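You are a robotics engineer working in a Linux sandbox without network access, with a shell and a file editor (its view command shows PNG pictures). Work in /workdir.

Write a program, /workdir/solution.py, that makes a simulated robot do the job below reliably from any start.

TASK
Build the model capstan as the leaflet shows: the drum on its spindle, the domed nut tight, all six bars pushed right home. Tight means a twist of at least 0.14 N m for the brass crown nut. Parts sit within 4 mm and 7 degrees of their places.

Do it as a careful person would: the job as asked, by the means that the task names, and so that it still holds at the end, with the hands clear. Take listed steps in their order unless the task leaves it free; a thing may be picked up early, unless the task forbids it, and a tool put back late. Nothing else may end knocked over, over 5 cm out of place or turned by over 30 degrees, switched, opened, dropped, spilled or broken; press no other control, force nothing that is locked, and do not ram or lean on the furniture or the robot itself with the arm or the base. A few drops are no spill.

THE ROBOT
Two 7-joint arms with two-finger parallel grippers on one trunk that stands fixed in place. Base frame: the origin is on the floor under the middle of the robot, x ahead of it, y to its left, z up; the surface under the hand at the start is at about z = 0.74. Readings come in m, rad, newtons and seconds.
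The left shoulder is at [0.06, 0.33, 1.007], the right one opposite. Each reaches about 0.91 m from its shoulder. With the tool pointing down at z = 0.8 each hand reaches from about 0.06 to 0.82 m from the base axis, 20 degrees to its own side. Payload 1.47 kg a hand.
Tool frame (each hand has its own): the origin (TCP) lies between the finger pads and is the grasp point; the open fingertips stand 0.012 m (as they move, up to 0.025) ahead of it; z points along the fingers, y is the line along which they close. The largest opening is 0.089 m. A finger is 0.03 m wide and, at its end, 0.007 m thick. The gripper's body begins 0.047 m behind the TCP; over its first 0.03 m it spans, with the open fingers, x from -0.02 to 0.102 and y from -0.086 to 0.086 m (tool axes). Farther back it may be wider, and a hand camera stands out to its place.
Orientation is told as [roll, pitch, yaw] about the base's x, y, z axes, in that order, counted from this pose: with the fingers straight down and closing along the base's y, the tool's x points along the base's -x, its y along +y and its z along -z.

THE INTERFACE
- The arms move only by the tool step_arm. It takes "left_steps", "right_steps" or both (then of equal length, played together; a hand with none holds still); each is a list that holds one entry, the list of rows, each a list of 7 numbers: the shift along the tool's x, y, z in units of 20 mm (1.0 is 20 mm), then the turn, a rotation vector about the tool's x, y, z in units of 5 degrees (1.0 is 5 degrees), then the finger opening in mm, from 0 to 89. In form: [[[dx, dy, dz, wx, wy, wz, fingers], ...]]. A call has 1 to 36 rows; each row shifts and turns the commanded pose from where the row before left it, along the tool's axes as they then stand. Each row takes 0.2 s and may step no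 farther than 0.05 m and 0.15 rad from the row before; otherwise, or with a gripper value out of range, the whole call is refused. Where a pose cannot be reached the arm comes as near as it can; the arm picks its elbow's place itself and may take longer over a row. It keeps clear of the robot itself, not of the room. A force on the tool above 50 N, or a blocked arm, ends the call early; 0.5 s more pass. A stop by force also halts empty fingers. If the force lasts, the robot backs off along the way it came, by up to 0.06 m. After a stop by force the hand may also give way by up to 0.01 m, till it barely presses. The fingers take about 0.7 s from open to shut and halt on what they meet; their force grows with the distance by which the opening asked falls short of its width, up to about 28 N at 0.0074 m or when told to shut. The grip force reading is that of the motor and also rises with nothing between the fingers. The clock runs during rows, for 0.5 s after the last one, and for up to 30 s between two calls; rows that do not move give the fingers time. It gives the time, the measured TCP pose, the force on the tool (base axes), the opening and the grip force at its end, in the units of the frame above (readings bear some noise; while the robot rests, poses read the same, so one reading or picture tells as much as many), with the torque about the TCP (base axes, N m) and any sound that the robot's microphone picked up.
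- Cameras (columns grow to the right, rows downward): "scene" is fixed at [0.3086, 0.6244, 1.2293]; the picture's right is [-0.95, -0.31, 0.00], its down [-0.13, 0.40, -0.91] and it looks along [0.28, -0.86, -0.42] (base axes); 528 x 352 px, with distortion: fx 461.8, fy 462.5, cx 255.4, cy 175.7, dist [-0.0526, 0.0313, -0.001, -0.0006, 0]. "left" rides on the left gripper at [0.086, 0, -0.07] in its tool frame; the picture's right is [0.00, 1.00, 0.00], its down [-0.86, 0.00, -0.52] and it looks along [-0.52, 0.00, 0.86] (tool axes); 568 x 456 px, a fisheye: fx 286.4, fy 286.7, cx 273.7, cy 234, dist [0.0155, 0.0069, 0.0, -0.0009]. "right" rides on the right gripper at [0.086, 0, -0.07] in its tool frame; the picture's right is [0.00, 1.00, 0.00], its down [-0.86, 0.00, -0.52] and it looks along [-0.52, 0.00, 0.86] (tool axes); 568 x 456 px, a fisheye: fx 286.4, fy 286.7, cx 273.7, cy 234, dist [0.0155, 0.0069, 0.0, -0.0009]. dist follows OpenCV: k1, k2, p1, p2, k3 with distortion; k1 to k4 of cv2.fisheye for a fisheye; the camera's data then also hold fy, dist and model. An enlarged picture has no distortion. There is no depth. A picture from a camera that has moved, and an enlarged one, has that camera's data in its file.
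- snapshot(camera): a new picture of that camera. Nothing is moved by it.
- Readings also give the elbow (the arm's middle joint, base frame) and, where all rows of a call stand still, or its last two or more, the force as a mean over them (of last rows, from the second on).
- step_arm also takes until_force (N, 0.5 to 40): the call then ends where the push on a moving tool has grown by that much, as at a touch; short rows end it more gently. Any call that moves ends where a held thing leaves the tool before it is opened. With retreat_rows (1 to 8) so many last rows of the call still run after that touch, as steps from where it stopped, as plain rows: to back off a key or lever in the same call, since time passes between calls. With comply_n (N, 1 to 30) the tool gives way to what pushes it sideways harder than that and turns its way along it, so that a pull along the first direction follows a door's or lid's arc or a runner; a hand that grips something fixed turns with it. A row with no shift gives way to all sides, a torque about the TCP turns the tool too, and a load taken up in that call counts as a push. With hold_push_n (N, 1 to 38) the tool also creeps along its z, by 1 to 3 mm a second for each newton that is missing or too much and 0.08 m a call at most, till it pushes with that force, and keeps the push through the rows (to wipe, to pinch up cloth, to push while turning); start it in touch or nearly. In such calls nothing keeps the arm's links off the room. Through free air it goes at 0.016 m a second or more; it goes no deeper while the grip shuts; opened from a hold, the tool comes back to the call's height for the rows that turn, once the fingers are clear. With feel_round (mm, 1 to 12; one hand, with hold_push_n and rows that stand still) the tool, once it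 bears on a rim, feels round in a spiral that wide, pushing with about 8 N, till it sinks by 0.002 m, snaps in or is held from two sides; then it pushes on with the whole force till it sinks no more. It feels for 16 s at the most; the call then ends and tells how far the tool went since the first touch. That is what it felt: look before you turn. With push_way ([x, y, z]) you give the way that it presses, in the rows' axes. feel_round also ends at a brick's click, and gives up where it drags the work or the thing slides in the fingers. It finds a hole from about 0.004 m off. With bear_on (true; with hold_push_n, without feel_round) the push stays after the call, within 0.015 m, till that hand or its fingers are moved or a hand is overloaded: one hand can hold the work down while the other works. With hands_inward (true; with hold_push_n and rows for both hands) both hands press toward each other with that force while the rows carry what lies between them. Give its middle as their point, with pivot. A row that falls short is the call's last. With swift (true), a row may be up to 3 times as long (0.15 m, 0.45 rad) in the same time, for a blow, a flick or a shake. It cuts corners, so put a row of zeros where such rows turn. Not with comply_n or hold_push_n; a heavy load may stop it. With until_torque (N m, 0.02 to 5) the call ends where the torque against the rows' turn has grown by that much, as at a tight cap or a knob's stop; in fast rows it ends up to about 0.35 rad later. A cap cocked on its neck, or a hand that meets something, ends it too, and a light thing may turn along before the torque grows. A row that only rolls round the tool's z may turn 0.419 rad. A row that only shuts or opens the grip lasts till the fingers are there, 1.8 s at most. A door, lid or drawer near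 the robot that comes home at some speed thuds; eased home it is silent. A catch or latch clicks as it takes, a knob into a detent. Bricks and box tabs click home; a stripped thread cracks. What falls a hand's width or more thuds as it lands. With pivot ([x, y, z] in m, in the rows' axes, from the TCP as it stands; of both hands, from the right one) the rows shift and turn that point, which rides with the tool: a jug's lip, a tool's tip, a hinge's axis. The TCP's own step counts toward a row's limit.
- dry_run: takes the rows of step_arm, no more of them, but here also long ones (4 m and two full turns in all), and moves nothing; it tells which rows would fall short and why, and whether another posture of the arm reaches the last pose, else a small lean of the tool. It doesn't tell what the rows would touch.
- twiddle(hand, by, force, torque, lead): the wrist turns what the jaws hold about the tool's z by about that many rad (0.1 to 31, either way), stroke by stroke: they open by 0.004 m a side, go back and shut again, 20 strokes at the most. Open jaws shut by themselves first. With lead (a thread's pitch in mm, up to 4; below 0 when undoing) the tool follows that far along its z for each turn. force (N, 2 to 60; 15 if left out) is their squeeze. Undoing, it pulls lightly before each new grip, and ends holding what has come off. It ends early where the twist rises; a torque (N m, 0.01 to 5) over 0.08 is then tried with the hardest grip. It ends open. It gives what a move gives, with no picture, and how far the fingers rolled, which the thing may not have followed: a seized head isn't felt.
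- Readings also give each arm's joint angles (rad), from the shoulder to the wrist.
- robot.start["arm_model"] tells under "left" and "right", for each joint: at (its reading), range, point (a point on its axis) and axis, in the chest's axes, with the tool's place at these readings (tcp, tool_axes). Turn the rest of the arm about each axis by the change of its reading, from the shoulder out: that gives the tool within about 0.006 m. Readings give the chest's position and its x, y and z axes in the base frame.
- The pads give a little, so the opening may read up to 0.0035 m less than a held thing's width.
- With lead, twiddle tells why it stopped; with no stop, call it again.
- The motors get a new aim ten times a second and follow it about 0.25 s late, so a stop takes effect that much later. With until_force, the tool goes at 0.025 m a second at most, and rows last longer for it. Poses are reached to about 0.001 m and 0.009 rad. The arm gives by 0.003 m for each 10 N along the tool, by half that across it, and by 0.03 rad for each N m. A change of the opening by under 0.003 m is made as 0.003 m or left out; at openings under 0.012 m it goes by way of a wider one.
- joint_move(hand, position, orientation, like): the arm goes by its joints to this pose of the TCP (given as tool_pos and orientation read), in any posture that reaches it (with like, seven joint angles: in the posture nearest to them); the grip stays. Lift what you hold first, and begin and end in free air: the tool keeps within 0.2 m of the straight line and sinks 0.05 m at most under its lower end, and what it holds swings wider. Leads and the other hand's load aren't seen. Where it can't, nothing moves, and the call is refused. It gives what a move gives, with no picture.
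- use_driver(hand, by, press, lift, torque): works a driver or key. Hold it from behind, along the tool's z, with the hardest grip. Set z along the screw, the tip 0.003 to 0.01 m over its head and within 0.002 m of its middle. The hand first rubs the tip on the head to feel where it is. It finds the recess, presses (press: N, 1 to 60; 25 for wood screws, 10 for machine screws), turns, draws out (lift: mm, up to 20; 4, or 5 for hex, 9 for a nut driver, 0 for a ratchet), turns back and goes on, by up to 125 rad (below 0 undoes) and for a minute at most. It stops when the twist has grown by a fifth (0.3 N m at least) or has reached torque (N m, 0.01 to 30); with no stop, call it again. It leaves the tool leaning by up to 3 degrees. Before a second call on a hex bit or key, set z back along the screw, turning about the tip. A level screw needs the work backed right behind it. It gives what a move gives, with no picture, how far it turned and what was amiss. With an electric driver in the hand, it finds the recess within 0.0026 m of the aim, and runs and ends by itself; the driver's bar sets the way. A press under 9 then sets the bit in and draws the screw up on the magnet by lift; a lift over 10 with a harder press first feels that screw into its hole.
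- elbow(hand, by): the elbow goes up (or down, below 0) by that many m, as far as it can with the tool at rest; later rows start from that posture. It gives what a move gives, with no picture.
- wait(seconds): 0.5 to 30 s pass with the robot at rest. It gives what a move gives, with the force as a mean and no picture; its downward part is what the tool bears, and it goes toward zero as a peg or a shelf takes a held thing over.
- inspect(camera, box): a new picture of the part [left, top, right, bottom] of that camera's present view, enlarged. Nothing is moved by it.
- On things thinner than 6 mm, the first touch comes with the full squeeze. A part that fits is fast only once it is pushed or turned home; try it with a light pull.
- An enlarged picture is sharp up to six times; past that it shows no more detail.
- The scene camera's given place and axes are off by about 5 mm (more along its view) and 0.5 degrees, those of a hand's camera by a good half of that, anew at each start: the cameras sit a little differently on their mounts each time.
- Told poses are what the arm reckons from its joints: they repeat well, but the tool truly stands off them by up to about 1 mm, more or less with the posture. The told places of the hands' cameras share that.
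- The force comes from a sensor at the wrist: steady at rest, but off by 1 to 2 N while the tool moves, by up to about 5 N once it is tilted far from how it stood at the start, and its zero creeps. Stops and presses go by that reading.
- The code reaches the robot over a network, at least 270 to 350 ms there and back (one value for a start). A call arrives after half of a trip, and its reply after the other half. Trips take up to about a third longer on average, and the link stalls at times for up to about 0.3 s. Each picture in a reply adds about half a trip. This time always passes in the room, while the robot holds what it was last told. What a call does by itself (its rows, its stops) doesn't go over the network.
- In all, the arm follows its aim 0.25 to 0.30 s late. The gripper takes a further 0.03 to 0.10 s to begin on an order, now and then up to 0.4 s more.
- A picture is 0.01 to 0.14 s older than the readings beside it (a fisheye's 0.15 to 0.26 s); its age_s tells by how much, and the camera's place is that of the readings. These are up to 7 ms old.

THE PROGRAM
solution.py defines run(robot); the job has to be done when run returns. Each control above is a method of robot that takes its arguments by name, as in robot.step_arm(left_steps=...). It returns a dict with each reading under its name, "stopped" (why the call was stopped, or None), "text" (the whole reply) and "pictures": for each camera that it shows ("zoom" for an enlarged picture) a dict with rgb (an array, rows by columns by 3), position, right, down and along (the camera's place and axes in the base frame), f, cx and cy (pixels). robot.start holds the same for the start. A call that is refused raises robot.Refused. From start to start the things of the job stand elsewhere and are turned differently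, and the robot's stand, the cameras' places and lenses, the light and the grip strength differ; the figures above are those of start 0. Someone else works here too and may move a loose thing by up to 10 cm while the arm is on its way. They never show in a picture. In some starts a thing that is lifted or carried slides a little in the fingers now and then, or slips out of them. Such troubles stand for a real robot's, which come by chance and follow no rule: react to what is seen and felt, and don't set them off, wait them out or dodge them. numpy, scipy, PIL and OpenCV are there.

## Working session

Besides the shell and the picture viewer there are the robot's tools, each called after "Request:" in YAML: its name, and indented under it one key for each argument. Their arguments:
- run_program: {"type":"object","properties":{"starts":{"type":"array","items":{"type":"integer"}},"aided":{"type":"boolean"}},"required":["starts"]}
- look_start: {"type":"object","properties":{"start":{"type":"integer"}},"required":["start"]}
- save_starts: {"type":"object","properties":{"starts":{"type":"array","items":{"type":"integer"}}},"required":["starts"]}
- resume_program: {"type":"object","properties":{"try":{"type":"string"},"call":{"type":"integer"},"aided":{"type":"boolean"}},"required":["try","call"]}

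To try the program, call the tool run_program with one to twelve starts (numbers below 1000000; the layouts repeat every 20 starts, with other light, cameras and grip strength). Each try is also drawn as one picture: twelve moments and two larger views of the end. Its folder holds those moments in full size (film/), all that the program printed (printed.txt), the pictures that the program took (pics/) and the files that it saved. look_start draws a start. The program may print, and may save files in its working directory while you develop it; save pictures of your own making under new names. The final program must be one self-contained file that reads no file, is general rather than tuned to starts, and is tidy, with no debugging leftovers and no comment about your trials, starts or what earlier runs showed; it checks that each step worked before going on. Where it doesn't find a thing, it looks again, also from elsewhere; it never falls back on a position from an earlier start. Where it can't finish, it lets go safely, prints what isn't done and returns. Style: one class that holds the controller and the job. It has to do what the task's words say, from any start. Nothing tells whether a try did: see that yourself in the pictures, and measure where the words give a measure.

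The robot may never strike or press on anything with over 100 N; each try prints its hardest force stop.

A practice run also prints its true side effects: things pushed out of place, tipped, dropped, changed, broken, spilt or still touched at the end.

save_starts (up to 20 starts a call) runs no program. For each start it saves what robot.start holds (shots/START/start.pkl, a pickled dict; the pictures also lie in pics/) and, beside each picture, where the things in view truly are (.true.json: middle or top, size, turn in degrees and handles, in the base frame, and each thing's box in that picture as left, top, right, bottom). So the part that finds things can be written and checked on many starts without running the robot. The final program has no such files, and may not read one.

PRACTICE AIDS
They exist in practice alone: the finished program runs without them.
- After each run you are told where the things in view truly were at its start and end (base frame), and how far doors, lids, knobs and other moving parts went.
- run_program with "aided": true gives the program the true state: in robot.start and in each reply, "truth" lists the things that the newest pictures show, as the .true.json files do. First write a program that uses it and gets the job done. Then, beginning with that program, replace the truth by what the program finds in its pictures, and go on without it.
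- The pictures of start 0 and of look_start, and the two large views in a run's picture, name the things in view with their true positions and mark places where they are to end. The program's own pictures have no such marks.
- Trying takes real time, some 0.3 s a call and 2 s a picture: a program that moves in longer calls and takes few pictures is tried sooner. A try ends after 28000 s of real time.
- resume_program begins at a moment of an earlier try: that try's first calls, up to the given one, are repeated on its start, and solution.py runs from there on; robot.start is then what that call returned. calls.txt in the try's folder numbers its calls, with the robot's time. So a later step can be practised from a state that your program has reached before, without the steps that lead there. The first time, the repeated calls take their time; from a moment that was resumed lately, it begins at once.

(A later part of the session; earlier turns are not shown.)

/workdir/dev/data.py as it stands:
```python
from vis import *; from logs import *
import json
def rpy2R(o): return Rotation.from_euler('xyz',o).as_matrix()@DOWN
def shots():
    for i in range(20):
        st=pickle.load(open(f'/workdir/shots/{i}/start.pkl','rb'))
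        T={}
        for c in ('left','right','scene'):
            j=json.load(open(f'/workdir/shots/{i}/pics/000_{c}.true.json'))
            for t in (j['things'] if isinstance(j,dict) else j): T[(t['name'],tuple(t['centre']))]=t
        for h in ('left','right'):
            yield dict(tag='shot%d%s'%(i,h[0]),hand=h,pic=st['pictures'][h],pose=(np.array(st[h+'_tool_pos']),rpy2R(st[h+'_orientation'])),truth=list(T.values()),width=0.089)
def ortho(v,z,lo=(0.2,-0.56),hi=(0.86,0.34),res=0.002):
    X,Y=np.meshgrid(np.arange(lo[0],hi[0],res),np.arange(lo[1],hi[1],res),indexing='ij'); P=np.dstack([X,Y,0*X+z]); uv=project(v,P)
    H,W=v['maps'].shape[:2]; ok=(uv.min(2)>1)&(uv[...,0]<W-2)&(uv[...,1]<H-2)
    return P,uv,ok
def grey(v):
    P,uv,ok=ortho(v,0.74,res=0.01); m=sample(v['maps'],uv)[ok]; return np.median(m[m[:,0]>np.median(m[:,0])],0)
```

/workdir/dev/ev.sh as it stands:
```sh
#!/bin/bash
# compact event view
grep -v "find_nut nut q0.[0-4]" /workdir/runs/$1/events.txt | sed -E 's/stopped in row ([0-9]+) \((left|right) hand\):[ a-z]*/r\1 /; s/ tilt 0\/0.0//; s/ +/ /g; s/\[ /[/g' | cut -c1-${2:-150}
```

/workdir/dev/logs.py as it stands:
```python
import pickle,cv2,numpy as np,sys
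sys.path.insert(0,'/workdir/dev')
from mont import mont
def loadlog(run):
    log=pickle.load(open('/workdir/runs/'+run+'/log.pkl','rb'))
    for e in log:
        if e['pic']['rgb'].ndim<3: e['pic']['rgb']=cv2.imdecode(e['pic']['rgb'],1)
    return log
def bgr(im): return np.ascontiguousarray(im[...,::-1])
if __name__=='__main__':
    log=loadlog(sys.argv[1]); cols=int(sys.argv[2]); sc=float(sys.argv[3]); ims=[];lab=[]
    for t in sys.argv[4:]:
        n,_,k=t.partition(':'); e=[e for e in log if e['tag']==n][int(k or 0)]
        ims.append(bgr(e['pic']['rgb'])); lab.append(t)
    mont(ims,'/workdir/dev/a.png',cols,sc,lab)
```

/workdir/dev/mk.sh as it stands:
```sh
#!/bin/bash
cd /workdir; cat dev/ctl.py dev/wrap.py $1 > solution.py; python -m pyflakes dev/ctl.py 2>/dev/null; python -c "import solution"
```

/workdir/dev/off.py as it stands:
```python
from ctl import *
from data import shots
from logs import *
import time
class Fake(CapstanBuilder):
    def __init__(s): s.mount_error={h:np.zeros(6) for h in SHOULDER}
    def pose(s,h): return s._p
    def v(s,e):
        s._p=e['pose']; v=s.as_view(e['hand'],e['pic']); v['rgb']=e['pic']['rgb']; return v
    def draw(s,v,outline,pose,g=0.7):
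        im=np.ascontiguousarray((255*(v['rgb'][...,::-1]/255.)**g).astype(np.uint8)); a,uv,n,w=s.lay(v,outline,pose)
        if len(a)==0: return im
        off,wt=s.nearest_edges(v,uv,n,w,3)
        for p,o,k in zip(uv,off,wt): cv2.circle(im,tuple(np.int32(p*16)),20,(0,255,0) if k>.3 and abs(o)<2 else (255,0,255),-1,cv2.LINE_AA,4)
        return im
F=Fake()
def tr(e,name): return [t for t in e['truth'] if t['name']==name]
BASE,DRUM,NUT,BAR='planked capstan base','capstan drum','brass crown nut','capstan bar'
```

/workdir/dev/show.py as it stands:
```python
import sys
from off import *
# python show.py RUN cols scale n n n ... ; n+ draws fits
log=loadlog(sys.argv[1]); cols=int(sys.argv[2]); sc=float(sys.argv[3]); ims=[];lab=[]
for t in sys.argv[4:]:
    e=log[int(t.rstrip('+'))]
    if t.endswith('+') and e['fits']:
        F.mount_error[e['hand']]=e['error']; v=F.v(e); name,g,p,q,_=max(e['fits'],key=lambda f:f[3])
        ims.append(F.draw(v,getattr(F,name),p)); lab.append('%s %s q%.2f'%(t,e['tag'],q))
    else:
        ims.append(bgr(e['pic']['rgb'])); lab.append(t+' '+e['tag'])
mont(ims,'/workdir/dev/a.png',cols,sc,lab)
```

Request:
run_program:
  starts: [1010,1011,1012,1013,1014,1015,1016,1017,1018,1019]

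```text
start 1010: the program ran to its end; ended at 1041 s after 406 calls; force stops 0; side effects: none; picture: runs/072_start1010/film.png
truly, at the start (base frame, m): planked capstan base middle [0.451, 0.015, 0.798], turned -176.0 degrees; capstan drum middle [0.535, 0.161, 0.778], turned -113.0 degrees; capstan bar middle [0.335, -0.212, 0.757], turned -99.0 degrees; capstan bar middle [0.376, -0.22, 0.757], turned -104.0 degrees; capstan bar middle [0.417, -0.228, 0.757], turned -100.0 degrees; capstan bar middle [0.458, -0.236, 0.757], turned -98.0 degrees; capstan bar middle [0.5, -0.245, 0.757], turned -103.0 degrees; capstan bar middle [0.541, -0.253, 0.757], turned -101.0 degrees; brass crown nut middle [0.301, -0.11, 0.748], turned -40.0 degrees; bar rest middle [0.438, -0.232, 0.746], turned -101.0 degrees; orange funnel middle [0.458, 0.31, 0.761], turned -90.0 degrees; capstan leaflet middle [0.754, 0.035, 0.873], turned -88.0 degrees; brass thumb nut middle [0.523, 0.31, 0.748], turned 90.0 degrees
truly, at the end (base frame, m): planked capstan base middle [0.45, 0.015, 0.798], turned -176.0 degrees; capstan drum middle [0.45, 0.015, 0.807], turned -117.0 degrees; capstan bar middle [0.487, -0.04, 0.83], turned -55.0 degrees; capstan bar middle [0.478, 0.075, 0.83], turned 65.0 degrees; capstan bar middle [0.516, 0.02, 0.83], turned 5.0 degrees; capstan bar middle [0.42, -0.044, 0.83], turned -116.0 degrees; capstan bar middle [0.412, 0.07, 0.83], turned 125.0 degrees; capstan bar middle [0.383, 0.011, 0.83], turned -177.0 degrees; brass crown nut middle [0.45, 0.015, 0.854], turned -83.0 degrees; ballast bar middle [0.453, 0.385, 0.748], turned -93.0 degrees; orange funnel middle [0.458, 0.31, 0.761], turned -90.0 degrees; bar rest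 middle [0.438, -0.232, 0.746], turned -101.0 degrees; ballast bar middle [0.503, 0.385, 0.748], turned -87.0 degrees; brass thumb nut middle [0.523, 0.31, 0.748], turned 90.0 degrees; blue rudder servo middle [0.558, 0.385, 0.754], turned -80.0 degrees; open tugboat hull middle [0.518, 0.612, 0.788], turned -90.0 degrees
nut tight: the part slipped out of the fingers
six bars home: it found no way there; nothing moved
the capstan is built

start 1011: the program ran to its end; ended at 879 s after 349 calls; force stops 0; side effects: none; picture: runs/072_start1011/film.png
truly, at the start (base frame, m): planked capstan base middle [0.546, -0.113, 0.798], turned 63.0 degrees; capstan drum middle [0.556, 0.06, 0.778], turned -122.0 degrees; capstan bar middle [0.423, -0.304, 0.757], turned -98.0 degrees; capstan bar middle [0.464, -0.312, 0.757], turned -103.0 degrees; capstan bar middle [0.505, -0.319, 0.757], turned -99.0 degrees; capstan bar middle [0.547, -0.327, 0.757], turned -97.0 degrees; capstan bar middle [0.588, -0.334, 0.757], turned -102.0 degrees; capstan bar middle [0.629, -0.342, 0.757], turned -100.0 degrees; brass crown nut middle [0.372, -0.211, 0.748], turned 89.0 degrees; safety goggles middle [0.15, -0.75, 0.987], turned 180.0 degrees; orange funnel middle [0.508, 0.21, 0.761], turned -90.0 degrees; bar rest middle [0.526, -0.323, 0.746], turned -100.0 degrees; brass thumb nut middle [0.573, 0.21, 0.748], turned 90.0 degrees; towing winch middle [0.441, 0.285, 0.753], turned -96.0 degrees
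truly, at the end (base frame, m): planked capstan base middle [0.545, -0.113, 0.798], turned 63.0 degrees; capstan drum middle [0.546, -0.112, 0.807], turned -115.0 degrees; capstan bar middle [0.612, -0.106, 0.83], turned 6.0 degrees; capstan bar middle [0.585, -0.166, 0.83], turned -54.0 degrees; capstan bar middle [0.48, -0.117, 0.83], turned -176.0 degrees; capstan bar middle [0.507, -0.058, 0.83], turned 126.0 degrees; capstan bar middle [0.573, -0.051, 0.83], turned 66.0 degrees; capstan bar middle [0.516, -0.172, 0.83], turned -117.0 degrees; brass crown nut middle [0.545, -0.113, 0.854], turned 90.0 degrees; bar rest middle [0.526, -0.323, 0.746], turned -100.0 degrees; green tugboat deck middle [0.411, 0.512, 0.754], turned -90.0 degrees; towing winch middle [0.441, 0.285, 0.753], turned -96.0 degrees; ballast bar middle [0.503, 0.285, 0.748], turned -93.0 degrees; open tugboat hull middle [0.568, 0.511, 0.788], turned -90.0 degrees; ballast bar middle [0.553, 0.285, 0.748], turned -87.0 degrees; orange funnel middle [0.508, 0.21, 0.761], turned -90.0 degrees
drum on the spindle: the drum is not where it was seen
drum on the spindle: it is not clear how the part sits in the fingers
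the capstan is built

start 1012: the program ran to its end; ended at 781 s after 301 calls; force stops 0; side effects: none; picture: runs/072_start1012/film.png
truly, at the start (base frame, m): planked capstan base middle [0.596, -0.141, 0.798], turned -3.0 degrees; capstan drum middle [0.657, 0.027, 0.778], turned -128.0 degrees; capstan bar middle [0.451, -0.316, 0.757], turned -107.0 degrees; capstan bar middle [0.49, -0.33, 0.757], turned -112.0 degrees; capstan bar middle [0.53, -0.344, 0.757], turned -108.0 degrees; capstan bar middle [0.57, -0.358, 0.757], turned -106.0 degrees; capstan bar middle [0.609, -0.372, 0.757], turned -111.0 degrees; capstan bar middle [0.649, -0.386, 0.757], turned -109.0 degrees; brass crown nut middle [0.436, -0.085, 0.748], turned -43.0 degrees; orange funnel middle [0.558, 0.21, 0.761], turned -90.0 degrees; bar rest middle [0.55, -0.351, 0.746], turned -109.0 degrees; brass thumb nut middle [0.623, 0.21, 0.748], turned 90.0 degrees; towing winch middle [0.491, 0.285, 0.753], turned -96.0 degrees; safety goggles middle [0.2, -0.75, 0.987], turned -180.0 degrees; ballast bar middle [0.553, 0.285, 0.748], turned -93.0 degrees; brass thumb nut middle [0.685, 0.21, 0.748], turned 90.0 degrees
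truly, at the end (base frame, m): planked capstan base middle [0.596, -0.14, 0.798], turned -3.0 degrees; capstan drum middle [0.596, -0.139, 0.807], turned -123.0 degrees; capstan bar middle [0.629, -0.198, 0.83], turned -60.0 degrees; capstan bar middle [0.663, -0.141, 0.83], turned -1.0 degrees; capstan bar middle [0.53, -0.137, 0.83], turned 178.0 degrees; capstan bar middle [0.564, -0.082, 0.83], turned 120.0 degrees; capstan bar middle [0.63, -0.082, 0.83], turned 60.0 degrees; capstan bar middle [0.561, -0.195, 0.83], turned -122.0 degrees; brass crown nut middle [0.596, -0.14, 0.854], turned -58.0 degrees; bar rest middle [0.55, -0.351, 0.746], turned -109.0 degrees; green tugboat deck middle [0.461, 0.512, 0.754], turned -90.0 degrees; towing winch middle [0.491, 0.285, 0.753], turned -96.0 degrees; open tugboat hull middle [0.618, 0.512, 0.788], turned -90.0 degrees; orange funnel middle [0.558, 0.21, 0.761], turned -90.0 degrees; ballast bar middle [0.603, 0.285, 0.748], turned -87.0 degrees; capstan leaflet middle [0.891, -0.204, 0.873], turned -91.0 degrees
drum on the spindle: the drum is not where it was seen
the capstan is built

start 1013: the program ran to its end; ended at 987 s after 387 calls; force stops 0; side effects: none; picture: runs/072_start1013/film.png
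truly, at the start (base frame, m): planked capstan base middle [0.704, -0.005, 0.798], turned -164.0 degrees; capstan drum middle [0.643, 0.183, 0.778], turned -135.0 degrees; capstan bar middle [0.575, -0.191, 0.757], turned -94.0 degrees; capstan bar middle [0.617, -0.195, 0.757], turned -99.0 degrees; capstan bar middle [0.659, -0.199, 0.757], turned -95.0 degrees; capstan bar middle [0.701, -0.204, 0.757], turned -93.0 degrees; capstan bar middle [0.743, -0.208, 0.757], turned -98.0 degrees; capstan bar middle [0.784, -0.212, 0.757], turned -96.0 degrees; brass crown nut middle [0.493, -0.099, 0.748], turned -130.0 degrees; orange funnel middle [0.608, 0.31, 0.761], turned -90.0 degrees; brass thumb nut middle [0.673, 0.31, 0.748], turned 90.0 degrees; towing winch middle [0.541, 0.385, 0.753], turned -96.0 degrees; ballast bar middle [0.603, 0.385, 0.748], turned -93.0 degrees; bar rest middle [0.68, -0.202, 0.746], turned -96.0 degrees; ballast bar middle [0.653, 0.385, 0.748], turned -87.0 degrees; brass thumb nut middle [0.735, 0.31, 0.748], turned 90.0 degrees
truly, at the end (base frame, m): planked capstan base middle [0.685, -0.012, 0.798], turned -165.0 degrees; capstan drum middle [0.685, -0.011, 0.807], turned -109.0 degrees; capstan bar middle [0.75, 0.002, 0.83], turned 12.0 degrees; capstan bar middle [0.728, -0.062, 0.83], turned -50.0 degrees; capstan bar middle [0.663, -0.075, 0.83], turned -109.0 degrees; capstan bar middle [0.705, 0.052, 0.83], turned 72.0 degrees; capstan bar middle [0.64, 0.038, 0.83], turned 133.0 degrees; capstan bar middle [0.62, -0.025, 0.83], turned -168.0 degrees; brass crown nut middle [0.685, -0.012, 0.854], turned -133.0 degrees; bar rest middle [0.68, -0.202, 0.746], turned -96.0 degrees; towing winch middle [0.541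, 0.385, 0.753], turned -96.0 degrees; green tugboat deck middle [0.511, 0.612, 0.754], turned -90.0 degrees; orange funnel middle [0.608, 0.31, 0.761], turned -90.0 degrees; ballast bar middle [0.653, 0.385, 0.748], turned -87.0 degrees; brass thumb nut middle [0.673, 0.31, 0.748], turned 90.0 degrees; blue rudder servo middle [0.708, 0.385, 0.754], turned -80.0 degrees
six bars home: what looked like a bar is none
six bars home: what looked like a bar is none
the capstan is built

start 1014: the program ran to its end; ended at 872 s after 342 calls; force stops 0; side effects: none; picture: runs/072_start1014/film.png
truly, at the start (base frame, m): planked capstan base middle [0.538, -0.111, 0.798], turned -91.0 degrees; capstan drum middle [0.574, 0.03, 0.778], turned 90.0 degrees; capstan bar middle [0.395, -0.297, 0.757], turned -97.0 degrees; capstan bar middle [0.437, -0.304, 0.757], turned -102.0 degrees; capstan bar middle [0.478, -0.311, 0.757], turned -98.0 degrees; capstan bar middle [0.52, -0.318, 0.757], turned -96.0 degrees; capstan bar middle [0.561, -0.325, 0.757], turned -101.0 degrees; capstan bar middle [0.603, -0.331, 0.757], turned -99.0 degrees; brass crown nut middle [0.389, -0.093, 0.748], turned -134.0 degrees; bar rest middle [0.499, -0.314, 0.746], turned -99.0 degrees; capstan leaflet middle [0.745, 0.064, 0.873], turned -90.0 degrees; orange funnel middle [0.458, 0.26, 0.761], turned -90.0 degrees; brass thumb nut middle [0.523, 0.26, 0.748], turned 90.0 degrees; brass thumb nut middle [0.585, 0.26, 0.748], turned 90.0 degrees
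truly, at the end (base frame, m): planked capstan base middle [0.538, -0.111, 0.798], turned -91.0 degrees; capstan drum middle [0.538, -0.11, 0.807], turned 90.0 degrees; capstan bar middle [0.537, -0.044, 0.83], turned 91.0 degrees; capstan bar middle [0.595, -0.075, 0.83], turned 32.0 degrees; capstan bar middle [0.597, -0.143, 0.83], turned -28.0 degrees; capstan bar middle [0.537, -0.177, 0.83], turned -92.0 degrees; capstan bar middle [0.481, -0.077, 0.83], turned 151.0 degrees; capstan bar middle [0.481, -0.144, 0.83], turned -149.0 degrees; brass crown nut middle [0.538, -0.111, 0.854], turned -139.0 degrees; bar rest middle [0.499, -0.314, 0.746], turned -99.0 degrees; towing winch middle [0.391, 0.335, 0.753], turned -96.0 degrees; ballast bar middle [0.453, 0.335, 0.748], turned -93.0 degrees; green tugboat deck middle [0.361, 0.562, 0.754], turned -90.0 degrees; ballast bar middle [0.503, 0.335, 0.748], turned -87.0 degrees; orange funnel middle [0.458, 0.26, 0.761], turned -90.0 degrees; open tugboat hull middle [0.518, 0.561, 0.788], turned -90.0 degrees
the capstan is built

start 1015: the program ran to its end; ended at 835 s after 318 calls; force stops 0; side effects: none; picture: runs/072_start1015/film.png
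truly, at the start (base frame, m): planked capstan base middle [0.535, -0.033, 0.798], turned 124.0 degrees; capstan drum middle [0.485, 0.159, 0.778], turned -85.0 degrees; capstan bar middle [0.451, -0.276, 0.757], turned -76.0 degrees; capstan bar middle [0.492, -0.267, 0.757], turned -81.0 degrees; capstan bar middle [0.533, -0.258, 0.757], turned -77.0 degrees; capstan bar middle [0.574, -0.249, 0.757], turned -75.0 degrees; capstan bar middle [0.615, -0.24, 0.757], turned -80.0 degrees; capstan bar middle [0.656, -0.232, 0.757], turned -78.0 degrees; brass crown nut middle [0.349, -0.048, 0.748], turned -160.0 degrees; bar rest middle [0.554, -0.254, 0.746], turned -78.0 degrees; capstan leaflet middle [0.814, 0.121, 0.873], turned -77.0 degrees; orange funnel middle [0.508, 0.31, 0.761], turned -90.0 degrees; brass thumb nut middle [0.573, 0.31, 0.748], turned 90.0 degrees; brass thumb nut middle [0.635, 0.31, 0.748], turned 90.0 degrees
truly, at the end (base frame, m): planked capstan base middle [0.536, -0.032, 0.798], turned 124.0 degrees; capstan drum middle [0.536, -0.031, 0.807], turned -58.0 degrees; capstan bar middle [0.57, -0.088, 0.83], turned -59.0 degrees; capstan bar middle [0.568, 0.027, 0.83], turned 61.0 degrees; capstan bar middle [0.603, -0.031, 0.83], turned 0.0 degrees; capstan bar middle [0.502, 0.025, 0.83], turned 121.0 degrees; capstan bar middle [0.469, -0.031, 0.83], turned 180.0 degrees; capstan bar middle [0.505, -0.09, 0.83], turned -117.0 degrees; brass crown nut middle [0.536, -0.032, 0.854], turned -167.0 degrees; bar rest middle [0.554, -0.254, 0.746], turned -78.0 degrees; towing winch middle [0.441, 0.385, 0.753], turned -96.0 degrees; orange funnel middle [0.508, 0.31, 0.761], turned -90.0 degrees; green tugboat deck middle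 [0.411, 0.612, 0.754], turned -90.0 degrees; ballast bar middle [0.553, 0.385, 0.748], turned -87.0 degrees; brass thumb nut middle [0.573, 0.31, 0.748], turned 90.0 degrees; blue rudder servo middle [0.608, 0.385, 0.754], turned -80.0 degrees
the capstan is built

start 1016: the program ran to its end; ended at 870 s after 349 calls; force stops 0; side effects: none; picture: runs/072_start1016/film.png
truly, at the start (base frame, m): planked capstan base middle [0.636, -0.114, 0.798], turned -12.0 degrees; capstan drum middle [0.563, 0.105, 0.778], turned -126.0 degrees; capstan bar middle [0.354, -0.315, 0.757], turned -88.0 degrees; capstan bar middle [0.396, -0.315, 0.757], turned -93.0 degrees; capstan bar middle [0.438, -0.315, 0.757], turned -89.0 degrees; capstan bar middle [0.48, -0.315, 0.757], turned -87.0 degrees; capstan bar middle [0.522, -0.315, 0.757], turned -92.0 degrees; capstan bar middle [0.564, -0.314, 0.757], turned -90.0 degrees; brass crown nut middle [0.414, 0.048, 0.748], turned -123.0 degrees; bar rest middle [0.459, -0.315, 0.746], turned -90.0 degrees; orange funnel middle [0.508, 0.21, 0.761], turned -90.0 degrees; safety goggles middle [0.15, -0.75, 0.987], turned -180.0 degrees; towing winch middle [0.441, 0.285, 0.753], turned -96.0 degrees; brass thumb nut middle [0.573, 0.21, 0.748], turned 90.0 degrees; ballast bar middle [0.503, 0.285, 0.748], turned -93.0 degrees
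truly, at the end (base frame, m): planked capstan base middle [0.638, -0.113, 0.798], turned -12.0 degrees; capstan drum middle [0.638, -0.113, 0.807], turned -131.0 degrees; capstan bar middle [0.66, -0.176, 0.83], turned -69.0 degrees; capstan bar middle [0.615, -0.05, 0.83], turned 110.0 degrees; capstan bar middle [0.681, -0.063, 0.83], turned 49.0 degrees; capstan bar middle [0.572, -0.101, 0.83], turned 170.0 degrees; capstan bar middle [0.703, -0.125, 0.83], turned -11.0 degrees; capstan bar middle [0.594, -0.163, 0.83], turned -132.0 degrees; brass crown nut middle [0.638, -0.113, 0.854], turned -151.0 degrees; bar rest middle [0.459, -0.315, 0.746], turned -90.0 degrees; green tugboat deck middle [0.411, 0.512, 0.754], turned -90.0 degrees; towing winch middle [0.441, 0.285, 0.753], turned -96.0 degrees; open tugboat hull middle [0.568, 0.512, 0.788], turned -90.0 degrees; ballast bar middle [0.553, 0.285, 0.748], turned -87.0 degrees; orange funnel middle [0.508, 0.21, 0.761], turned -90.0 degrees; blue rudder servo middle [0.608, 0.285, 0.754], turned -80.0 degrees
drum on the spindle: the fingers did not shut on the part
the capstan is built

start 1017: the program ran to its end; ended at 829 s after 321 calls; force stops 0; side effects: none; picture: runs/072_start1017/film.png
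truly, at the start (base frame, m): planked capstan base middle [0.66, -0.106, 0.798], turned -87.0 degrees; capstan drum middle [0.509, 0.052, 0.778], turned -103.0 degrees; capstan bar middle [0.511, -0.407, 0.757], turned -64.0 degrees; capstan bar middle [0.549, -0.39, 0.757], turned -69.0 degrees; capstan bar middle [0.587, -0.373, 0.757], turned -65.0 degrees; capstan bar middle [0.626, -0.356, 0.757], turned -63.0 degrees; capstan bar middle [0.664, -0.339, 0.757], turned -68.0 degrees; capstan bar middle [0.703, -0.322, 0.757], turned -66.0 degrees; brass crown nut middle [0.44, -0.096, 0.748], turned 112.0 degrees; bar rest middle [0.607, -0.364, 0.746], turned -66.0 degrees; safety goggles middle [0.25, -0.75, 0.987], turned -180.0 degrees; orange funnel middle [0.608, 0.21, 0.761], turned -90.0 degrees
truly, at the end (base frame, m): planked capstan base middle [0.657, -0.106, 0.798], turned -87.0 degrees; capstan drum middle [0.657, -0.106, 0.807], turned -27.0 degrees; capstan bar middle [0.652, -0.039, 0.83], turned 95.0 degrees; capstan bar middle [0.717, -0.135, 0.83], turned -25.0 degrees; capstan bar middle [0.598, -0.076, 0.83], turned 154.0 degrees; capstan bar middle [0.712, -0.068, 0.83], turned 36.0 degrees; capstan bar middle [0.602, -0.142, 0.83], turned -147.0 degrees; capstan bar middle [0.661, -0.172, 0.83], turned -87.0 degrees; brass crown nut middle [0.657, -0.106, 0.854], turned 102.0 degrees; bar rest middle [0.607, -0.364, 0.746], turned -66.0 degrees; green tugboat deck middle [0.511, 0.512, 0.754], turned -90.0 degrees; towing winch middle [0.541, 0.285, 0.753], turned -96.0 degrees; ballast bar middle [0.603, 0.285, 0.748], turned -93.0 degrees; open tugboat hull middle [0.668, 0.512, 0.788], turned -90.0 degrees; orange funnel middle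 [0.608, 0.21, 0.761], turned -90.0 degrees; ballast bar middle [0.653, 0.285, 0.748], turned -87.0 degrees
the capstan is built

start 1018: the program ran to its end; ended at 940 s after 366 calls; force stops 0; side effects: none; picture: runs/072_start1018/film.png
truly, at the start (base frame, m): planked capstan base middle [0.55, -0.005, 0.798], turned 132.0 degrees; capstan drum middle [0.497, 0.207, 0.778], turned -108.0 degrees; capstan bar middle [0.45, -0.228, 0.757], turned -108.0 degrees; capstan bar middle [0.489, -0.242, 0.757], turned -113.0 degrees; capstan bar middle [0.529, -0.257, 0.757], turned -109.0 degrees; capstan bar middle [0.568, -0.271, 0.757], turned -107.0 degrees; capstan bar middle [0.608, -0.285, 0.757], turned -112.0 degrees; capstan bar middle [0.647, -0.3, 0.757], turned -110.0 degrees; brass crown nut middle [0.381, 0.064, 0.748], turned 153.0 degrees; orange funnel middle [0.458, 0.31, 0.761], turned -90.0 degrees; bar rest middle [0.548, -0.264, 0.746], turned -110.0 degrees; brass thumb nut middle [0.523, 0.31, 0.748], turned 90.0 degrees; capstan leaflet middle [0.806, 0.08, 0.873], turned -89.0 degrees; brass thumb nut middle [0.585, 0.31, 0.748], turned 90.0 degrees; ballast bar middle [0.453, 0.385, 0.748], turned -93.0 degrees; ballast bar middle [0.503, 0.385, 0.748], turned -87.0 degrees
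truly, at the end (base frame, m): planked capstan base middle [0.549, -0.004, 0.798], turned 132.0 degrees; capstan drum middle [0.549, -0.004, 0.807], turned -110.0 degrees; capstan bar middle [0.615, 0.008, 0.83], turned 11.0 degrees; capstan bar middle [0.592, -0.056, 0.83], turned -51.0 degrees; capstan bar middle [0.527, -0.066, 0.83], turned -109.0 degrees; capstan bar middle [0.571, 0.058, 0.83], turned 70.0 degrees; capstan bar middle [0.506, 0.046, 0.83], turned 131.0 degrees; capstan bar middle [0.483, -0.015, 0.83], turned -170.0 degrees; brass crown nut middle [0.549, -0.004, 0.854], turned 135.0 degrees; towing winch middle [0.391, 0.385, 0.753], turned -96.0 degrees; bar rest middle [0.548, -0.264, 0.746], turned -110.0 degrees; ballast bar middle [0.453, 0.385, 0.748], turned -93.0 degrees; orange funnel middle [0.458, 0.31, 0.761], turned -90.0 degrees; ballast bar middle [0.503, 0.385, 0.748], turned -87.0 degrees; green tugboat deck middle [0.361, 0.612, 0.754], turned -90.0 degrees; blue rudder servo middle [0.558, 0.385, 0.754], turned -80.0 degrees
the capstan is built

start 1019: the program ran to its end; ended at 957 s after 379 calls; force stops 0; side effects: none; picture: runs/072_start1019/film.png
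truly, at the start (base frame, m): planked capstan base middle [0.74, -0.016, 0.798], turned 106.0 degrees; capstan drum middle [0.573, 0.15, 0.778], turned -87.0 degrees; capstan bar middle [0.574, -0.287, 0.757], turned -69.0 degrees; capstan bar middle [0.614, -0.273, 0.757], turned -74.0 degrees; capstan bar middle [0.654, -0.259, 0.757], turned -70.0 degrees; capstan bar middle [0.693, -0.245, 0.757], turned -68.0 degrees; capstan bar middle [0.733, -0.232, 0.757], turned -73.0 degrees; capstan bar middle [0.772, -0.218, 0.757], turned -71.0 degrees; brass crown nut middle [0.449, 0.03, 0.748], turned -154.0 degrees; bar rest middle [0.673, -0.252, 0.746], turned -71.0 degrees; safety goggles middle [0.25, -0.65, 0.987], turned -180.0 degrees; orange funnel middle [0.608, 0.31, 0.761], turned -90.0 degrees; towing winch middle [0.541, 0.385, 0.753], turned -96.0 degrees; brass thumb nut middle [0.673, 0.31, 0.748], turned 90.0 degrees; ballast bar middle [0.603, 0.385, 0.748], turned -93.0 degrees
truly, at the end (base frame, m): planked capstan base middle [0.698, -0.034, 0.798], turned 105.0 degrees; capstan drum middle [0.698, -0.034, 0.807], turned -16.0 degrees; capstan bar middle [0.65, -0.079, 0.83], turned -137.0 degrees; capstan bar middle [0.634, -0.015, 0.83], turned 163.0 degrees; capstan bar middle [0.714, -0.098, 0.83], turned -76.0 degrees; capstan bar middle [0.746, 0.013, 0.83], turned 45.0 degrees; capstan bar middle [0.682, 0.03, 0.83], turned 105.0 degrees; capstan bar middle [0.762, -0.052, 0.83], turned -16.0 degrees; brass crown nut middle [0.698, -0.034, 0.854], turned -173.0 degrees; bar rest middle [0.673, -0.252, 0.746], turned -71.0 degrees; towing winch middle [0.541, 0.385, 0.753], turned -96.0 degrees; green tugboat deck middle [0.511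, 0.612, 0.754], turned -90.0 degrees; orange funnel middle [0.608, 0.31, 0.761], turned -90.0 degrees; ballast bar middle [0.653, 0.385, 0.748], turned -87.0 degrees; brass thumb nut middle [0.673, 0.31, 0.748], turned 90.0 degrees; safety goggles middle [0.25, -0.65, 0.987], turned -180.0 degrees
the capstan is built
```

```bash
cd /workdir; echo "LIMIT=8" > dev/probe.py; dev/mk.sh dev/probe.py
```

```text
(no output)
```

Request:
run_program:
  starts: [1002,1010,1011,1013]
  aided: true

```text
start 1002: the program ran to its end; ended at 887 s after 355 calls; force stops 0; side effects: none; picture: runs/073_start1002/film.png
truly, at the start (base frame, m): planked capstan base middle [0.64, -0.025, 0.798], turned -141.0 degrees; capstan drum middle [0.672, 0.155, 0.778], turned -60.0 degrees; capstan bar middle [0.52, -0.299, 0.757], turned -73.0 degrees; capstan bar middle [0.561, -0.288, 0.757], turned -78.0 degrees; capstan bar middle [0.601, -0.276, 0.757], turned -74.0 degrees; capstan bar middle [0.642, -0.265, 0.757], turned -72.0 degrees; capstan bar middle [0.682, -0.254, 0.757], turned -77.0 degrees; capstan bar middle [0.723, -0.243, 0.757], turned -75.0 degrees; brass crown nut middle [0.473, 0.059, 0.748], turned 148.0 degrees; safety goggles middle [0.2, -0.65, 0.987], turned -180.0 degrees; bar rest middle [0.622, -0.271, 0.746], turned -75.0 degrees
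truly, at the end (base frame, m): planked capstan base middle [0.641, -0.025, 0.798], turned -141.0 degrees; capstan drum middle [0.641, -0.024, 0.807], turned -20.0 degrees; capstan bar middle [0.691, 0.019, 0.83], turned 42.0 degrees; capstan bar middle [0.629, 0.041, 0.83], turned 101.0 degrees; capstan bar middle [0.59, -0.067, 0.83], turned -140.0 degrees; capstan bar middle [0.704, -0.046, 0.83], turned -18.0 degrees; capstan bar middle [0.579, -0.001, 0.83], turned 159.0 degrees; capstan bar middle [0.651, -0.09, 0.83], turned -82.0 degrees; brass crown nut middle [0.641, -0.025, 0.854], turned 117.0 degrees; bar rest middle [0.622, -0.271, 0.746], turned -74.0 degrees; towing winch middle [0.491, 0.385, 0.753], turned -96.0 degrees; orange funnel middle [0.558, 0.31, 0.761], turned -90.0 degrees; green tugboat deck middle [0.461, 0.612, 0.754], turned -90.0 degrees; ballast bar middle [0.603, 0.385, 0.748], turned -87.0 degrees; brass thumb nut middle [0.623, 0.31, 0.748], turned 90.0 degrees; blue rudder servo middle [0.658, 0.385, 0.754], turned -80.0 degrees
nut tight: the part is no longer where it was seen
the capstan is built

start 1010: the program ran to its end; ended at 865 s after 327 calls; force stops 0; side effects: none; picture: runs/073_start1010/film.png
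truly, at the start (base frame, m): planked capstan base middle [0.451, 0.015, 0.798], turned -176.0 degrees; capstan drum middle [0.535, 0.161, 0.778], turned -113.0 degrees; capstan bar middle [0.335, -0.212, 0.757], turned -99.0 degrees; capstan bar middle [0.376, -0.22, 0.757], turned -104.0 degrees; capstan bar middle [0.417, -0.228, 0.757], turned -100.0 degrees; capstan bar middle [0.458, -0.236, 0.757], turned -98.0 degrees; capstan bar middle [0.5, -0.245, 0.757], turned -103.0 degrees; capstan bar middle [0.541, -0.253, 0.757], turned -101.0 degrees; brass crown nut middle [0.301, -0.11, 0.748], turned -40.0 degrees; bar rest middle [0.438, -0.232, 0.746], turned -101.0 degrees; orange funnel middle [0.458, 0.31, 0.761], turned -90.0 degrees; capstan leaflet middle [0.754, 0.035, 0.873], turned -88.0 degrees; brass thumb nut middle [0.523, 0.31, 0.748], turned 90.0 degrees
truly, at the end (base frame, m): planked capstan base middle [0.451, 0.015, 0.798], turned -175.0 degrees; capstan drum middle [0.451, 0.016, 0.807], turned -115.0 degrees; capstan bar middle [0.491, -0.038, 0.83], turned -53.0 degrees; capstan bar middle [0.518, 0.023, 0.83], turned 7.0 degrees; capstan bar middle [0.479, 0.076, 0.83], turned 66.0 degrees; capstan bar middle [0.423, -0.044, 0.83], turned -115.0 degrees; capstan bar middle [0.413, 0.07, 0.83], turned 125.0 degrees; capstan bar middle [0.385, 0.009, 0.83], turned -174.0 degrees; brass crown nut middle [0.451, 0.015, 0.854], turned -42.0 degrees; ballast bar middle [0.453, 0.385, 0.748], turned -93.0 degrees; orange funnel middle [0.458, 0.31, 0.761], turned -90.0 degrees; bar rest middle [0.438, -0.232, 0.746], turned -101.0 degrees; ballast bar middle [0.503, 0.385, 0.748], turned -87.0 degrees; blue rudder servo middle [0.558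, 0.385, 0.754], turned -80.0 degrees; brass thumb nut middle [0.523, 0.31, 0.748], turned 90.0 degrees; open tugboat hull middle [0.518, 0.612, 0.788], turned -90.0 degrees
the capstan is built

start 1011: the program ran to its end; ended at 871 s after 351 calls; force stops 0; side effects: none; picture: runs/073_start1011/film.png
truly, at the start (base frame, m): planked capstan base middle [0.546, -0.113, 0.798], turned 63.0 degrees; capstan drum middle [0.556, 0.06, 0.778], turned -122.0 degrees; capstan bar middle [0.423, -0.304, 0.757], turned -98.0 degrees; capstan bar middle [0.464, -0.312, 0.757], turned -103.0 degrees; capstan bar middle [0.505, -0.319, 0.757], turned -99.0 degrees; capstan bar middle [0.547, -0.327, 0.757], turned -97.0 degrees; capstan bar middle [0.588, -0.334, 0.757], turned -102.0 degrees; capstan bar middle [0.629, -0.342, 0.757], turned -100.0 degrees; brass crown nut middle [0.372, -0.211, 0.748], turned 89.0 degrees; safety goggles middle [0.15, -0.75, 0.987], turned 180.0 degrees; orange funnel middle [0.508, 0.21, 0.761], turned -90.0 degrees; bar rest middle [0.526, -0.323, 0.746], turned -100.0 degrees; brass thumb nut middle [0.573, 0.21, 0.748], turned 90.0 degrees; towing winch middle [0.441, 0.285, 0.753], turned -96.0 degrees
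truly, at the end (base frame, m): planked capstan base middle [0.546, -0.112, 0.798], turned 63.0 degrees; capstan drum middle [0.546, -0.112, 0.807], turned -119.0 degrees; capstan bar middle [0.612, -0.109, 0.83], turned 3.0 degrees; capstan bar middle [0.582, -0.168, 0.83], turned -56.0 degrees; capstan bar middle [0.479, -0.114, 0.83], turned -177.0 degrees; capstan bar middle [0.576, -0.053, 0.83], turned 63.0 degrees; capstan bar middle [0.511, -0.055, 0.83], turned 122.0 degrees; capstan bar middle [0.514, -0.17, 0.83], turned -118.0 degrees; brass crown nut middle [0.546, -0.112, 0.854], turned 91.0 degrees; bar rest middle [0.526, -0.323, 0.746], turned -100.0 degrees; green tugboat deck middle [0.411, 0.512, 0.754], turned -90.0 degrees; towing winch middle [0.441, 0.285, 0.753], turned -96.0 degrees; ballast bar middle [0.503, 0.285, 0.748], turned -93.0 degrees; open tugboat hull middle [0.568, 0.511, 0.788], turned -90.0 degrees; ballast bar middle [0.553, 0.285, 0.748], turned -87.0 degrees; orange funnel middle [0.508, 0.21, 0.761], turned -90.0 degrees
the capstan is built

start 1013: the program ran to its end; ended at 1076 s after 438 calls; force stops 0; side effects: none; picture: runs/073_start1013/film.png
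truly, at the start (base frame, m): planked capstan base middle [0.704, -0.005, 0.798], turned -164.0 degrees; capstan drum middle [0.643, 0.183, 0.778], turned -135.0 degrees; capstan bar middle [0.575, -0.191, 0.757], turned -94.0 degrees; capstan bar middle [0.617, -0.195, 0.757], turned -99.0 degrees; capstan bar middle [0.659, -0.199, 0.757], turned -95.0 degrees; capstan bar middle [0.701, -0.204, 0.757], turned -93.0 degrees; capstan bar middle [0.743, -0.208, 0.757], turned -98.0 degrees; capstan bar middle [0.784, -0.212, 0.757], turned -96.0 degrees; brass crown nut middle [0.493, -0.099, 0.748], turned -130.0 degrees; orange funnel middle [0.608, 0.31, 0.761], turned -90.0 degrees; brass thumb nut middle [0.673, 0.31, 0.748], turned 90.0 degrees; towing winch middle [0.541, 0.385, 0.753], turned -96.0 degrees; ballast bar middle [0.603, 0.385, 0.748], turned -93.0 degrees; bar rest middle [0.68, -0.202, 0.746], turned -96.0 degrees; ballast bar middle [0.653, 0.385, 0.748], turned -87.0 degrees; brass thumb nut middle [0.735, 0.31, 0.748], turned 90.0 degrees
truly, at the end (base frame, m): planked capstan base middle [0.685, -0.011, 0.798], turned -164.0 degrees; capstan drum middle [0.684, -0.011, 0.807], turned -107.0 degrees; capstan bar middle [0.749, 0.003, 0.83], turned 12.0 degrees; capstan bar middle [0.73, -0.059, 0.83], turned -46.0 degrees; capstan bar middle [0.665, -0.075, 0.83], turned -106.0 degrees; capstan bar middle [0.704, 0.052, 0.83], turned 72.0 degrees; capstan bar middle [0.638, 0.037, 0.83], turned 134.0 degrees; capstan bar middle [0.619, -0.026, 0.83], turned -167.0 degrees; brass crown nut middle [0.685, -0.011, 0.854], turned 176.0 degrees; bar rest middle [0.68, -0.202, 0.746], turned -96.0 degrees; towing winch middle [0.541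, 0.385, 0.753], turned -96.0 degrees; green tugboat deck middle [0.511, 0.612, 0.754], turned -90.0 degrees; orange funnel middle [0.608, 0.31, 0.761], turned -90.0 degrees; ballast bar middle [0.653, 0.385, 0.748], turned -87.0 degrees; brass thumb nut middle [0.673, 0.31, 0.748], turned 90.0 degrees; blue rudder servo middle [0.708, 0.385, 0.754], turned -80.0 degrees
nut tight: the part slipped out of the fingers
six bars home: what looked like a bar is none
the capstan is built
```

```bash
cd /workdir; cp dev/ctl.py solution.py; dev/ev.sh 073_start1013 150 | grep -B8 -A8 "bar is none"; cd dev; python stats.py 073 | cut -c1-200
```

```text
 750.8 held [-1.6 0.5 13.9] slid [-0.6 0.5 -1.2] [0. 0. -0.2]
 761.4 > touch r15 [0.7031, -0.0769, 0.8464] [0.0, -1.2, 0.8]
 771.4 > touch r5 [0.6376, -0.0613, 0.8464] [-0.5, -0.9, 0.8]
 771.4 pushed 1.6
 780.8 #81 sight_base top q0.99 [0.6832 -0.0121 0.7693] err [-0.8 1.6 -0.6] 
 780.8 #82 survey_bars bar_end q0.89 [0.7489 -0.0272 0.8297] err [-0. 0.2 0.3] tilt 3/3.0 
 780.8 BARS 20:0.9/0.7 140:1.4/-0.4 -160:1.0/-0.1 -100:0.4/-0.2 -40:0.8/0.2 J -0.044 planks 15 derr 1.7 perr -1.2
 788.5 #84 close_up bar q0.76 [0.6094 -0.2263 0.7519] err [-47.5 30.9 5.2] tilt 0/0.1 
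 788.5 PROBLEM what looked like a bar is none ['mount_bars', 'fetch_bar'] [0.6059, -0.2256, 0.8175] [0.0, -0.002, 3.068] [0.124, 0.469, 0.072, 1.864, 
 797.7 #86 sight_base top q1.00 [0.6835 -0.0124 0.7693] err [-0.3 1.5 -0.4] 
 797.7 #87 survey_bars bar_end q0.89 [0.7491 -0.0276 0.8297] err [0.4 0.2 0.4] tilt 3/3.0 
 797.7 BARS 20:0.9/0.7 140:1.3/-0.3 -160:0.8/-0.1 -100:0.3/-0.3 -40:0.7/0.2 J -0.101 planks 15 derr 1.7 perr -1.2
 825.4 #93 close_up bar q0.89 [0.6577 -0.1994 0.7576] err [0.5 1.2 -0.6] tilt 0/0.2 
 825.4 straddle [0.658 -0.199 0.773] swing 1.27 room 47.8
 840.5 #94 sight_base capstan q0.76 [0.6838 -0.0126 0.7689] err [-0.4 0. 0.1] 
 840.5 socket q0.70 err 0.2
 844.6 #95 sight_held bar q0.83 [0.7147 -0.1306 0.8331] err [-0.7 1.1 -0.1] tilt 0/0.5 
073_start1002 tries [1, 1, 1, 1, 1, 1] surveys 12 feel 0 rmax 0 ['the part is no longer where it was seen@100.0']
073_start1010 tries [1, 1, 1, 1, 1, 1] surveys 10 feel 0 rmax 0 []
073_start1011 tries [1, 1, 1, 1, 1, 2] surveys 12 feel 1 rmax 0 []
073_start1013 tries [1, 1, 1, 1, 1, 1] surveys 15 feel 0 rmax 0 ['the part slipped out of the fingers@132.0', 'what looked like a bar is none@788.5']
('calibrate', 'capstan', np.True_) 4 low [(0.81, '1002'), (0.83, '1010'), (0.85, '1011')] med 0.85 maxerr 1.0
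('calibrate', 'drum', np.True_) 4 low [(0.7, '1002'), (0.71, '1010'), (0.71, '1011')] med 0.71 maxerr 1.0
('close_up', 'bar', np.False_) 1 high [(0.76, '1013')] med 0.76 
('close_up', 'bar', np.True_) 24 low [(0.78, '1010'), (0.8, '1010'), (0.8, '1010')] med 0.88 maxerr 5.2
('close_up', 'drum', np.True_) 4 low [(0.73, '1011'), (0.76, '1010'), (0.76, '1013')] med 0.76 maxerr 1.4
('close_up', 'nut', np.False_) 1 high [(0.0, '1002')] med 0.00 
('close_up', 'nut', np.True_) 6 low [(0.42, '1013'), (0.81, '1013'), (0.81, '1013')] med 0.82 maxerr 5.0
('find_base', 'capstan', np.True_) 8 low [(0.16, '1010'), (0.17, '1011'), (0.18, '1002')] med 0.79 maxerr 1.2
('find_base', 'disc', np.True_) 4 low [(0.95, '1002'), (0.95, '1013'), (0.96, '1011')] med 0.96 maxerr 6.7
('find_drum', 'capstan', np.True_) 8 low [(0.16, '1010'), (0.17, '1011'), (0.18, '1002')] med 0.75 maxerr 1.2
('find_drum', 'drum', np.True_) 4 low [(0.73, '1011'), (0.83, '1010'), (0.83, '1013')] med 0.83 maxerr 8.2
('find_nut', 'nut', np.True_) 7 low [(0.79, '1013'), (0.91, '1010'), (0.93, '1002')] med 0.95 maxerr 2.8
('fit_fallen_nut', 'nut', np.False_) 2 high [(0.55, '1013'), (0.52, '1013')] med 0.55 
('fit_fallen_nut', 'nut', np.True_) 5 low [(0.5, '1013'), (0.52, '1013'), (0.52, '1013')] med 0.52 maxerr 11.6
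('nut_height', 'dome', np.False_) 7 high [(0.03, '1013'), (0.02, '1002'), (0.01, '1013')] med 0.01 
('nut_height', 'dome', np.True_) 16 low [(0.3, '1011'), (0.38, '1013'), (0.58, '1002')] med 0.69 maxerr 1.6
('shine', '', np.True_) 7 low [(0.76, '1013'), (0.77, '1013'), (0.79, '1013')] med 0.89 
('sight_base', 'capstan', np.True_) 62 low [(0.61, '1010'), (0.65, '1013'), (0.66, '1013')] med 0.81 maxerr 4.9
('sight_base', 'disc', np.True_) 4 low [(0.93, '1010'), (0.93, '1011'), (0.95, '1002')] med 0.95 maxerr 1.5
('sight_base', 'top', np.True_) 49 low [(0.95, '1011'), (0.95, '1011'), (0.95, '1011')] med 0.99 maxerr 1.6
('sight_held', 'bar', np.True_) 25 low [(0.71, '1002'), (0.74, '1002'), (0.74, '1002')] med 0.80 maxerr 2.7
('sight_held', 'drum', np.True_) 5 low [(0.52, '1011'), (0.58, '1002'), (0.58, '1013')] med 0.58 maxerr 1.4
('sight_held', 'nut', np.True_) 4 low [(0.74, '1010'), (0.78, '1013'), (0.82, '1002')] med 0.82 maxerr 1.0
('survey_bars', 'bar_end', np.True_) 27 low [(0.76, '1013'), (0.77, '1013'), (0.77, '1013')] med 0.86 maxerr 4.6
```

```bash
cd /workdir/dev; python show.py 073_start1013 3 0.9 83+ 84+ 85 88+ 92+ 93+; python - <<'E'
from off import *
L=loadlog('073_start1013')
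for n in range(83,94):
    e=L[n]; print(n,e['tag'],e['pose'][0].round(3),[(f[2][0].round(3).tolist(),round(f[3],2)) for f in e['fits'] if f[3]>0.55])
E
```

```text
83 findW [0.641 0.031 0.96 ] [([0.658, -0.2, 0.759], np.float64(0.95)), ([0.612, -0.163, 0.748], np.float64(0.74)), ([0.606, -0.226, 0.75], np.float64(0.78)), ([0.683, -0.171, 0.752], np.float64(0.61)), ([0.631, -0.227, 0.751], np.float64(0.6)), ([0.641, -0.166, 0.752], np.float64(0.62))]
84 close_up [ 0.606 -0.226  0.818] [([0.609, -0.226, 0.752], np.float64(0.76))]
85 fetch_barW [ 0.606 -0.226  0.818] []
86 sight_base [0.642 0.03  0.961] [([0.684, -0.012, 0.769], np.float64(1.0))]
87 view_deck [0.642 0.03  0.961] [([0.637, -0.061, 0.83], np.float64(0.91)), ([0.749, -0.028, 0.83], np.float64(0.89)), ([0.729, 0.036, 0.83], np.float64(0.97)), ([0.664, 0.051, 0.83], np.float64(1.0)), ([0.619, 0.003, 0.83], np.float64(0.91))]
88 findW [0.642 0.03  0.961] [([0.658, -0.199, 0.759], np.float64(0.95)), ([0.612, -0.163, 0.747], np.float64(0.69)), ([0.607, -0.225, 0.752], np.float64(0.76)), ([0.728, -0.174, 0.757], np.float64(0.55)), ([0.674, -0.169, 0.753], np.float64(0.66)), ([0.71, -0.171, 0.756], np.float64(0.59))]
89 findW [ 0.551 -0.321  1.001] [([0.74, -0.246, 0.753], np.float64(0.74)), ([0.607, -0.232, 0.756], np.float64(0.67)), ([0.649, -0.237, 0.758], np.float64(0.63)), ([0.748, -0.182, 0.751], np.float64(0.67))]
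90 findW [ 0.451 -0.101  1.001] [([0.735, -0.242, 0.756], np.float64(0.91)), ([0.73, -0.178, 0.752], np.float64(0.89)), ([0.603, -0.228, 0.755], np.float64(0.79)), ([0.609, -0.166, 0.756], np.float64(0.78)), ([0.661, -0.234, 0.755], np.float64(0.71)), ([0.659, -0.171, 0.755], np.float64(0.7)), ([0.691, -0.237, 0.756], np.float64(0.71)), ([0.767, -0.182, 0.755], np.float64(0.61)), ([0.697, -0.175, 0.755], np.float64(0.71)), ([0.617, -0.229, 0.754], np.float64(0.68))]
91 findW [ 0.402 -0.251  1.001] [([0.597, -0.231, 0.757], np.float64(0.75)), ([0.727, -0.182, 0.757], np.float64(0.98)), ([0.603, -0.171, 0.758], np.float64(0.6)), ([0.65, -0.236, 0.756], np.float64(0.81)), ([0.387, 0.299, 0.753], np.float64(0.67)), ([0.65, -0.174, 0.755], np.float64(0.61)), ([0.386, 0.349, 0.764], np.float64(0.72)), ([0.693, -0.178, 0.753], np.float64(0.7)), ([0.616, -0.232, 0.753], np.float64(0.71))]
92 findW [ 0.622 -0.15   1.   ] [([0.658, -0.201, 0.759], np.float64(0.99)), ([0.74, -0.242, 0.757], np.float64(0.92)), ([0.607, -0.228, 0.75], np.float64(0.89)), ([0.748, -0.179, 0.755], np.float64(0.89)), ([0.671, -0.235, 0.759], np.float64(0.75)), ([0.726, -0.177, 0.754], np.float64(0.81)), ([0.613, -0.163, 0.746], np.float64(0.87)), ([0.704, -0.238, 0.756], np.float64(0.79))]
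93 close_up [ 0.659 -0.201  0.823] [([0.658, -0.199, 0.758], np.float64(0.89))]
```

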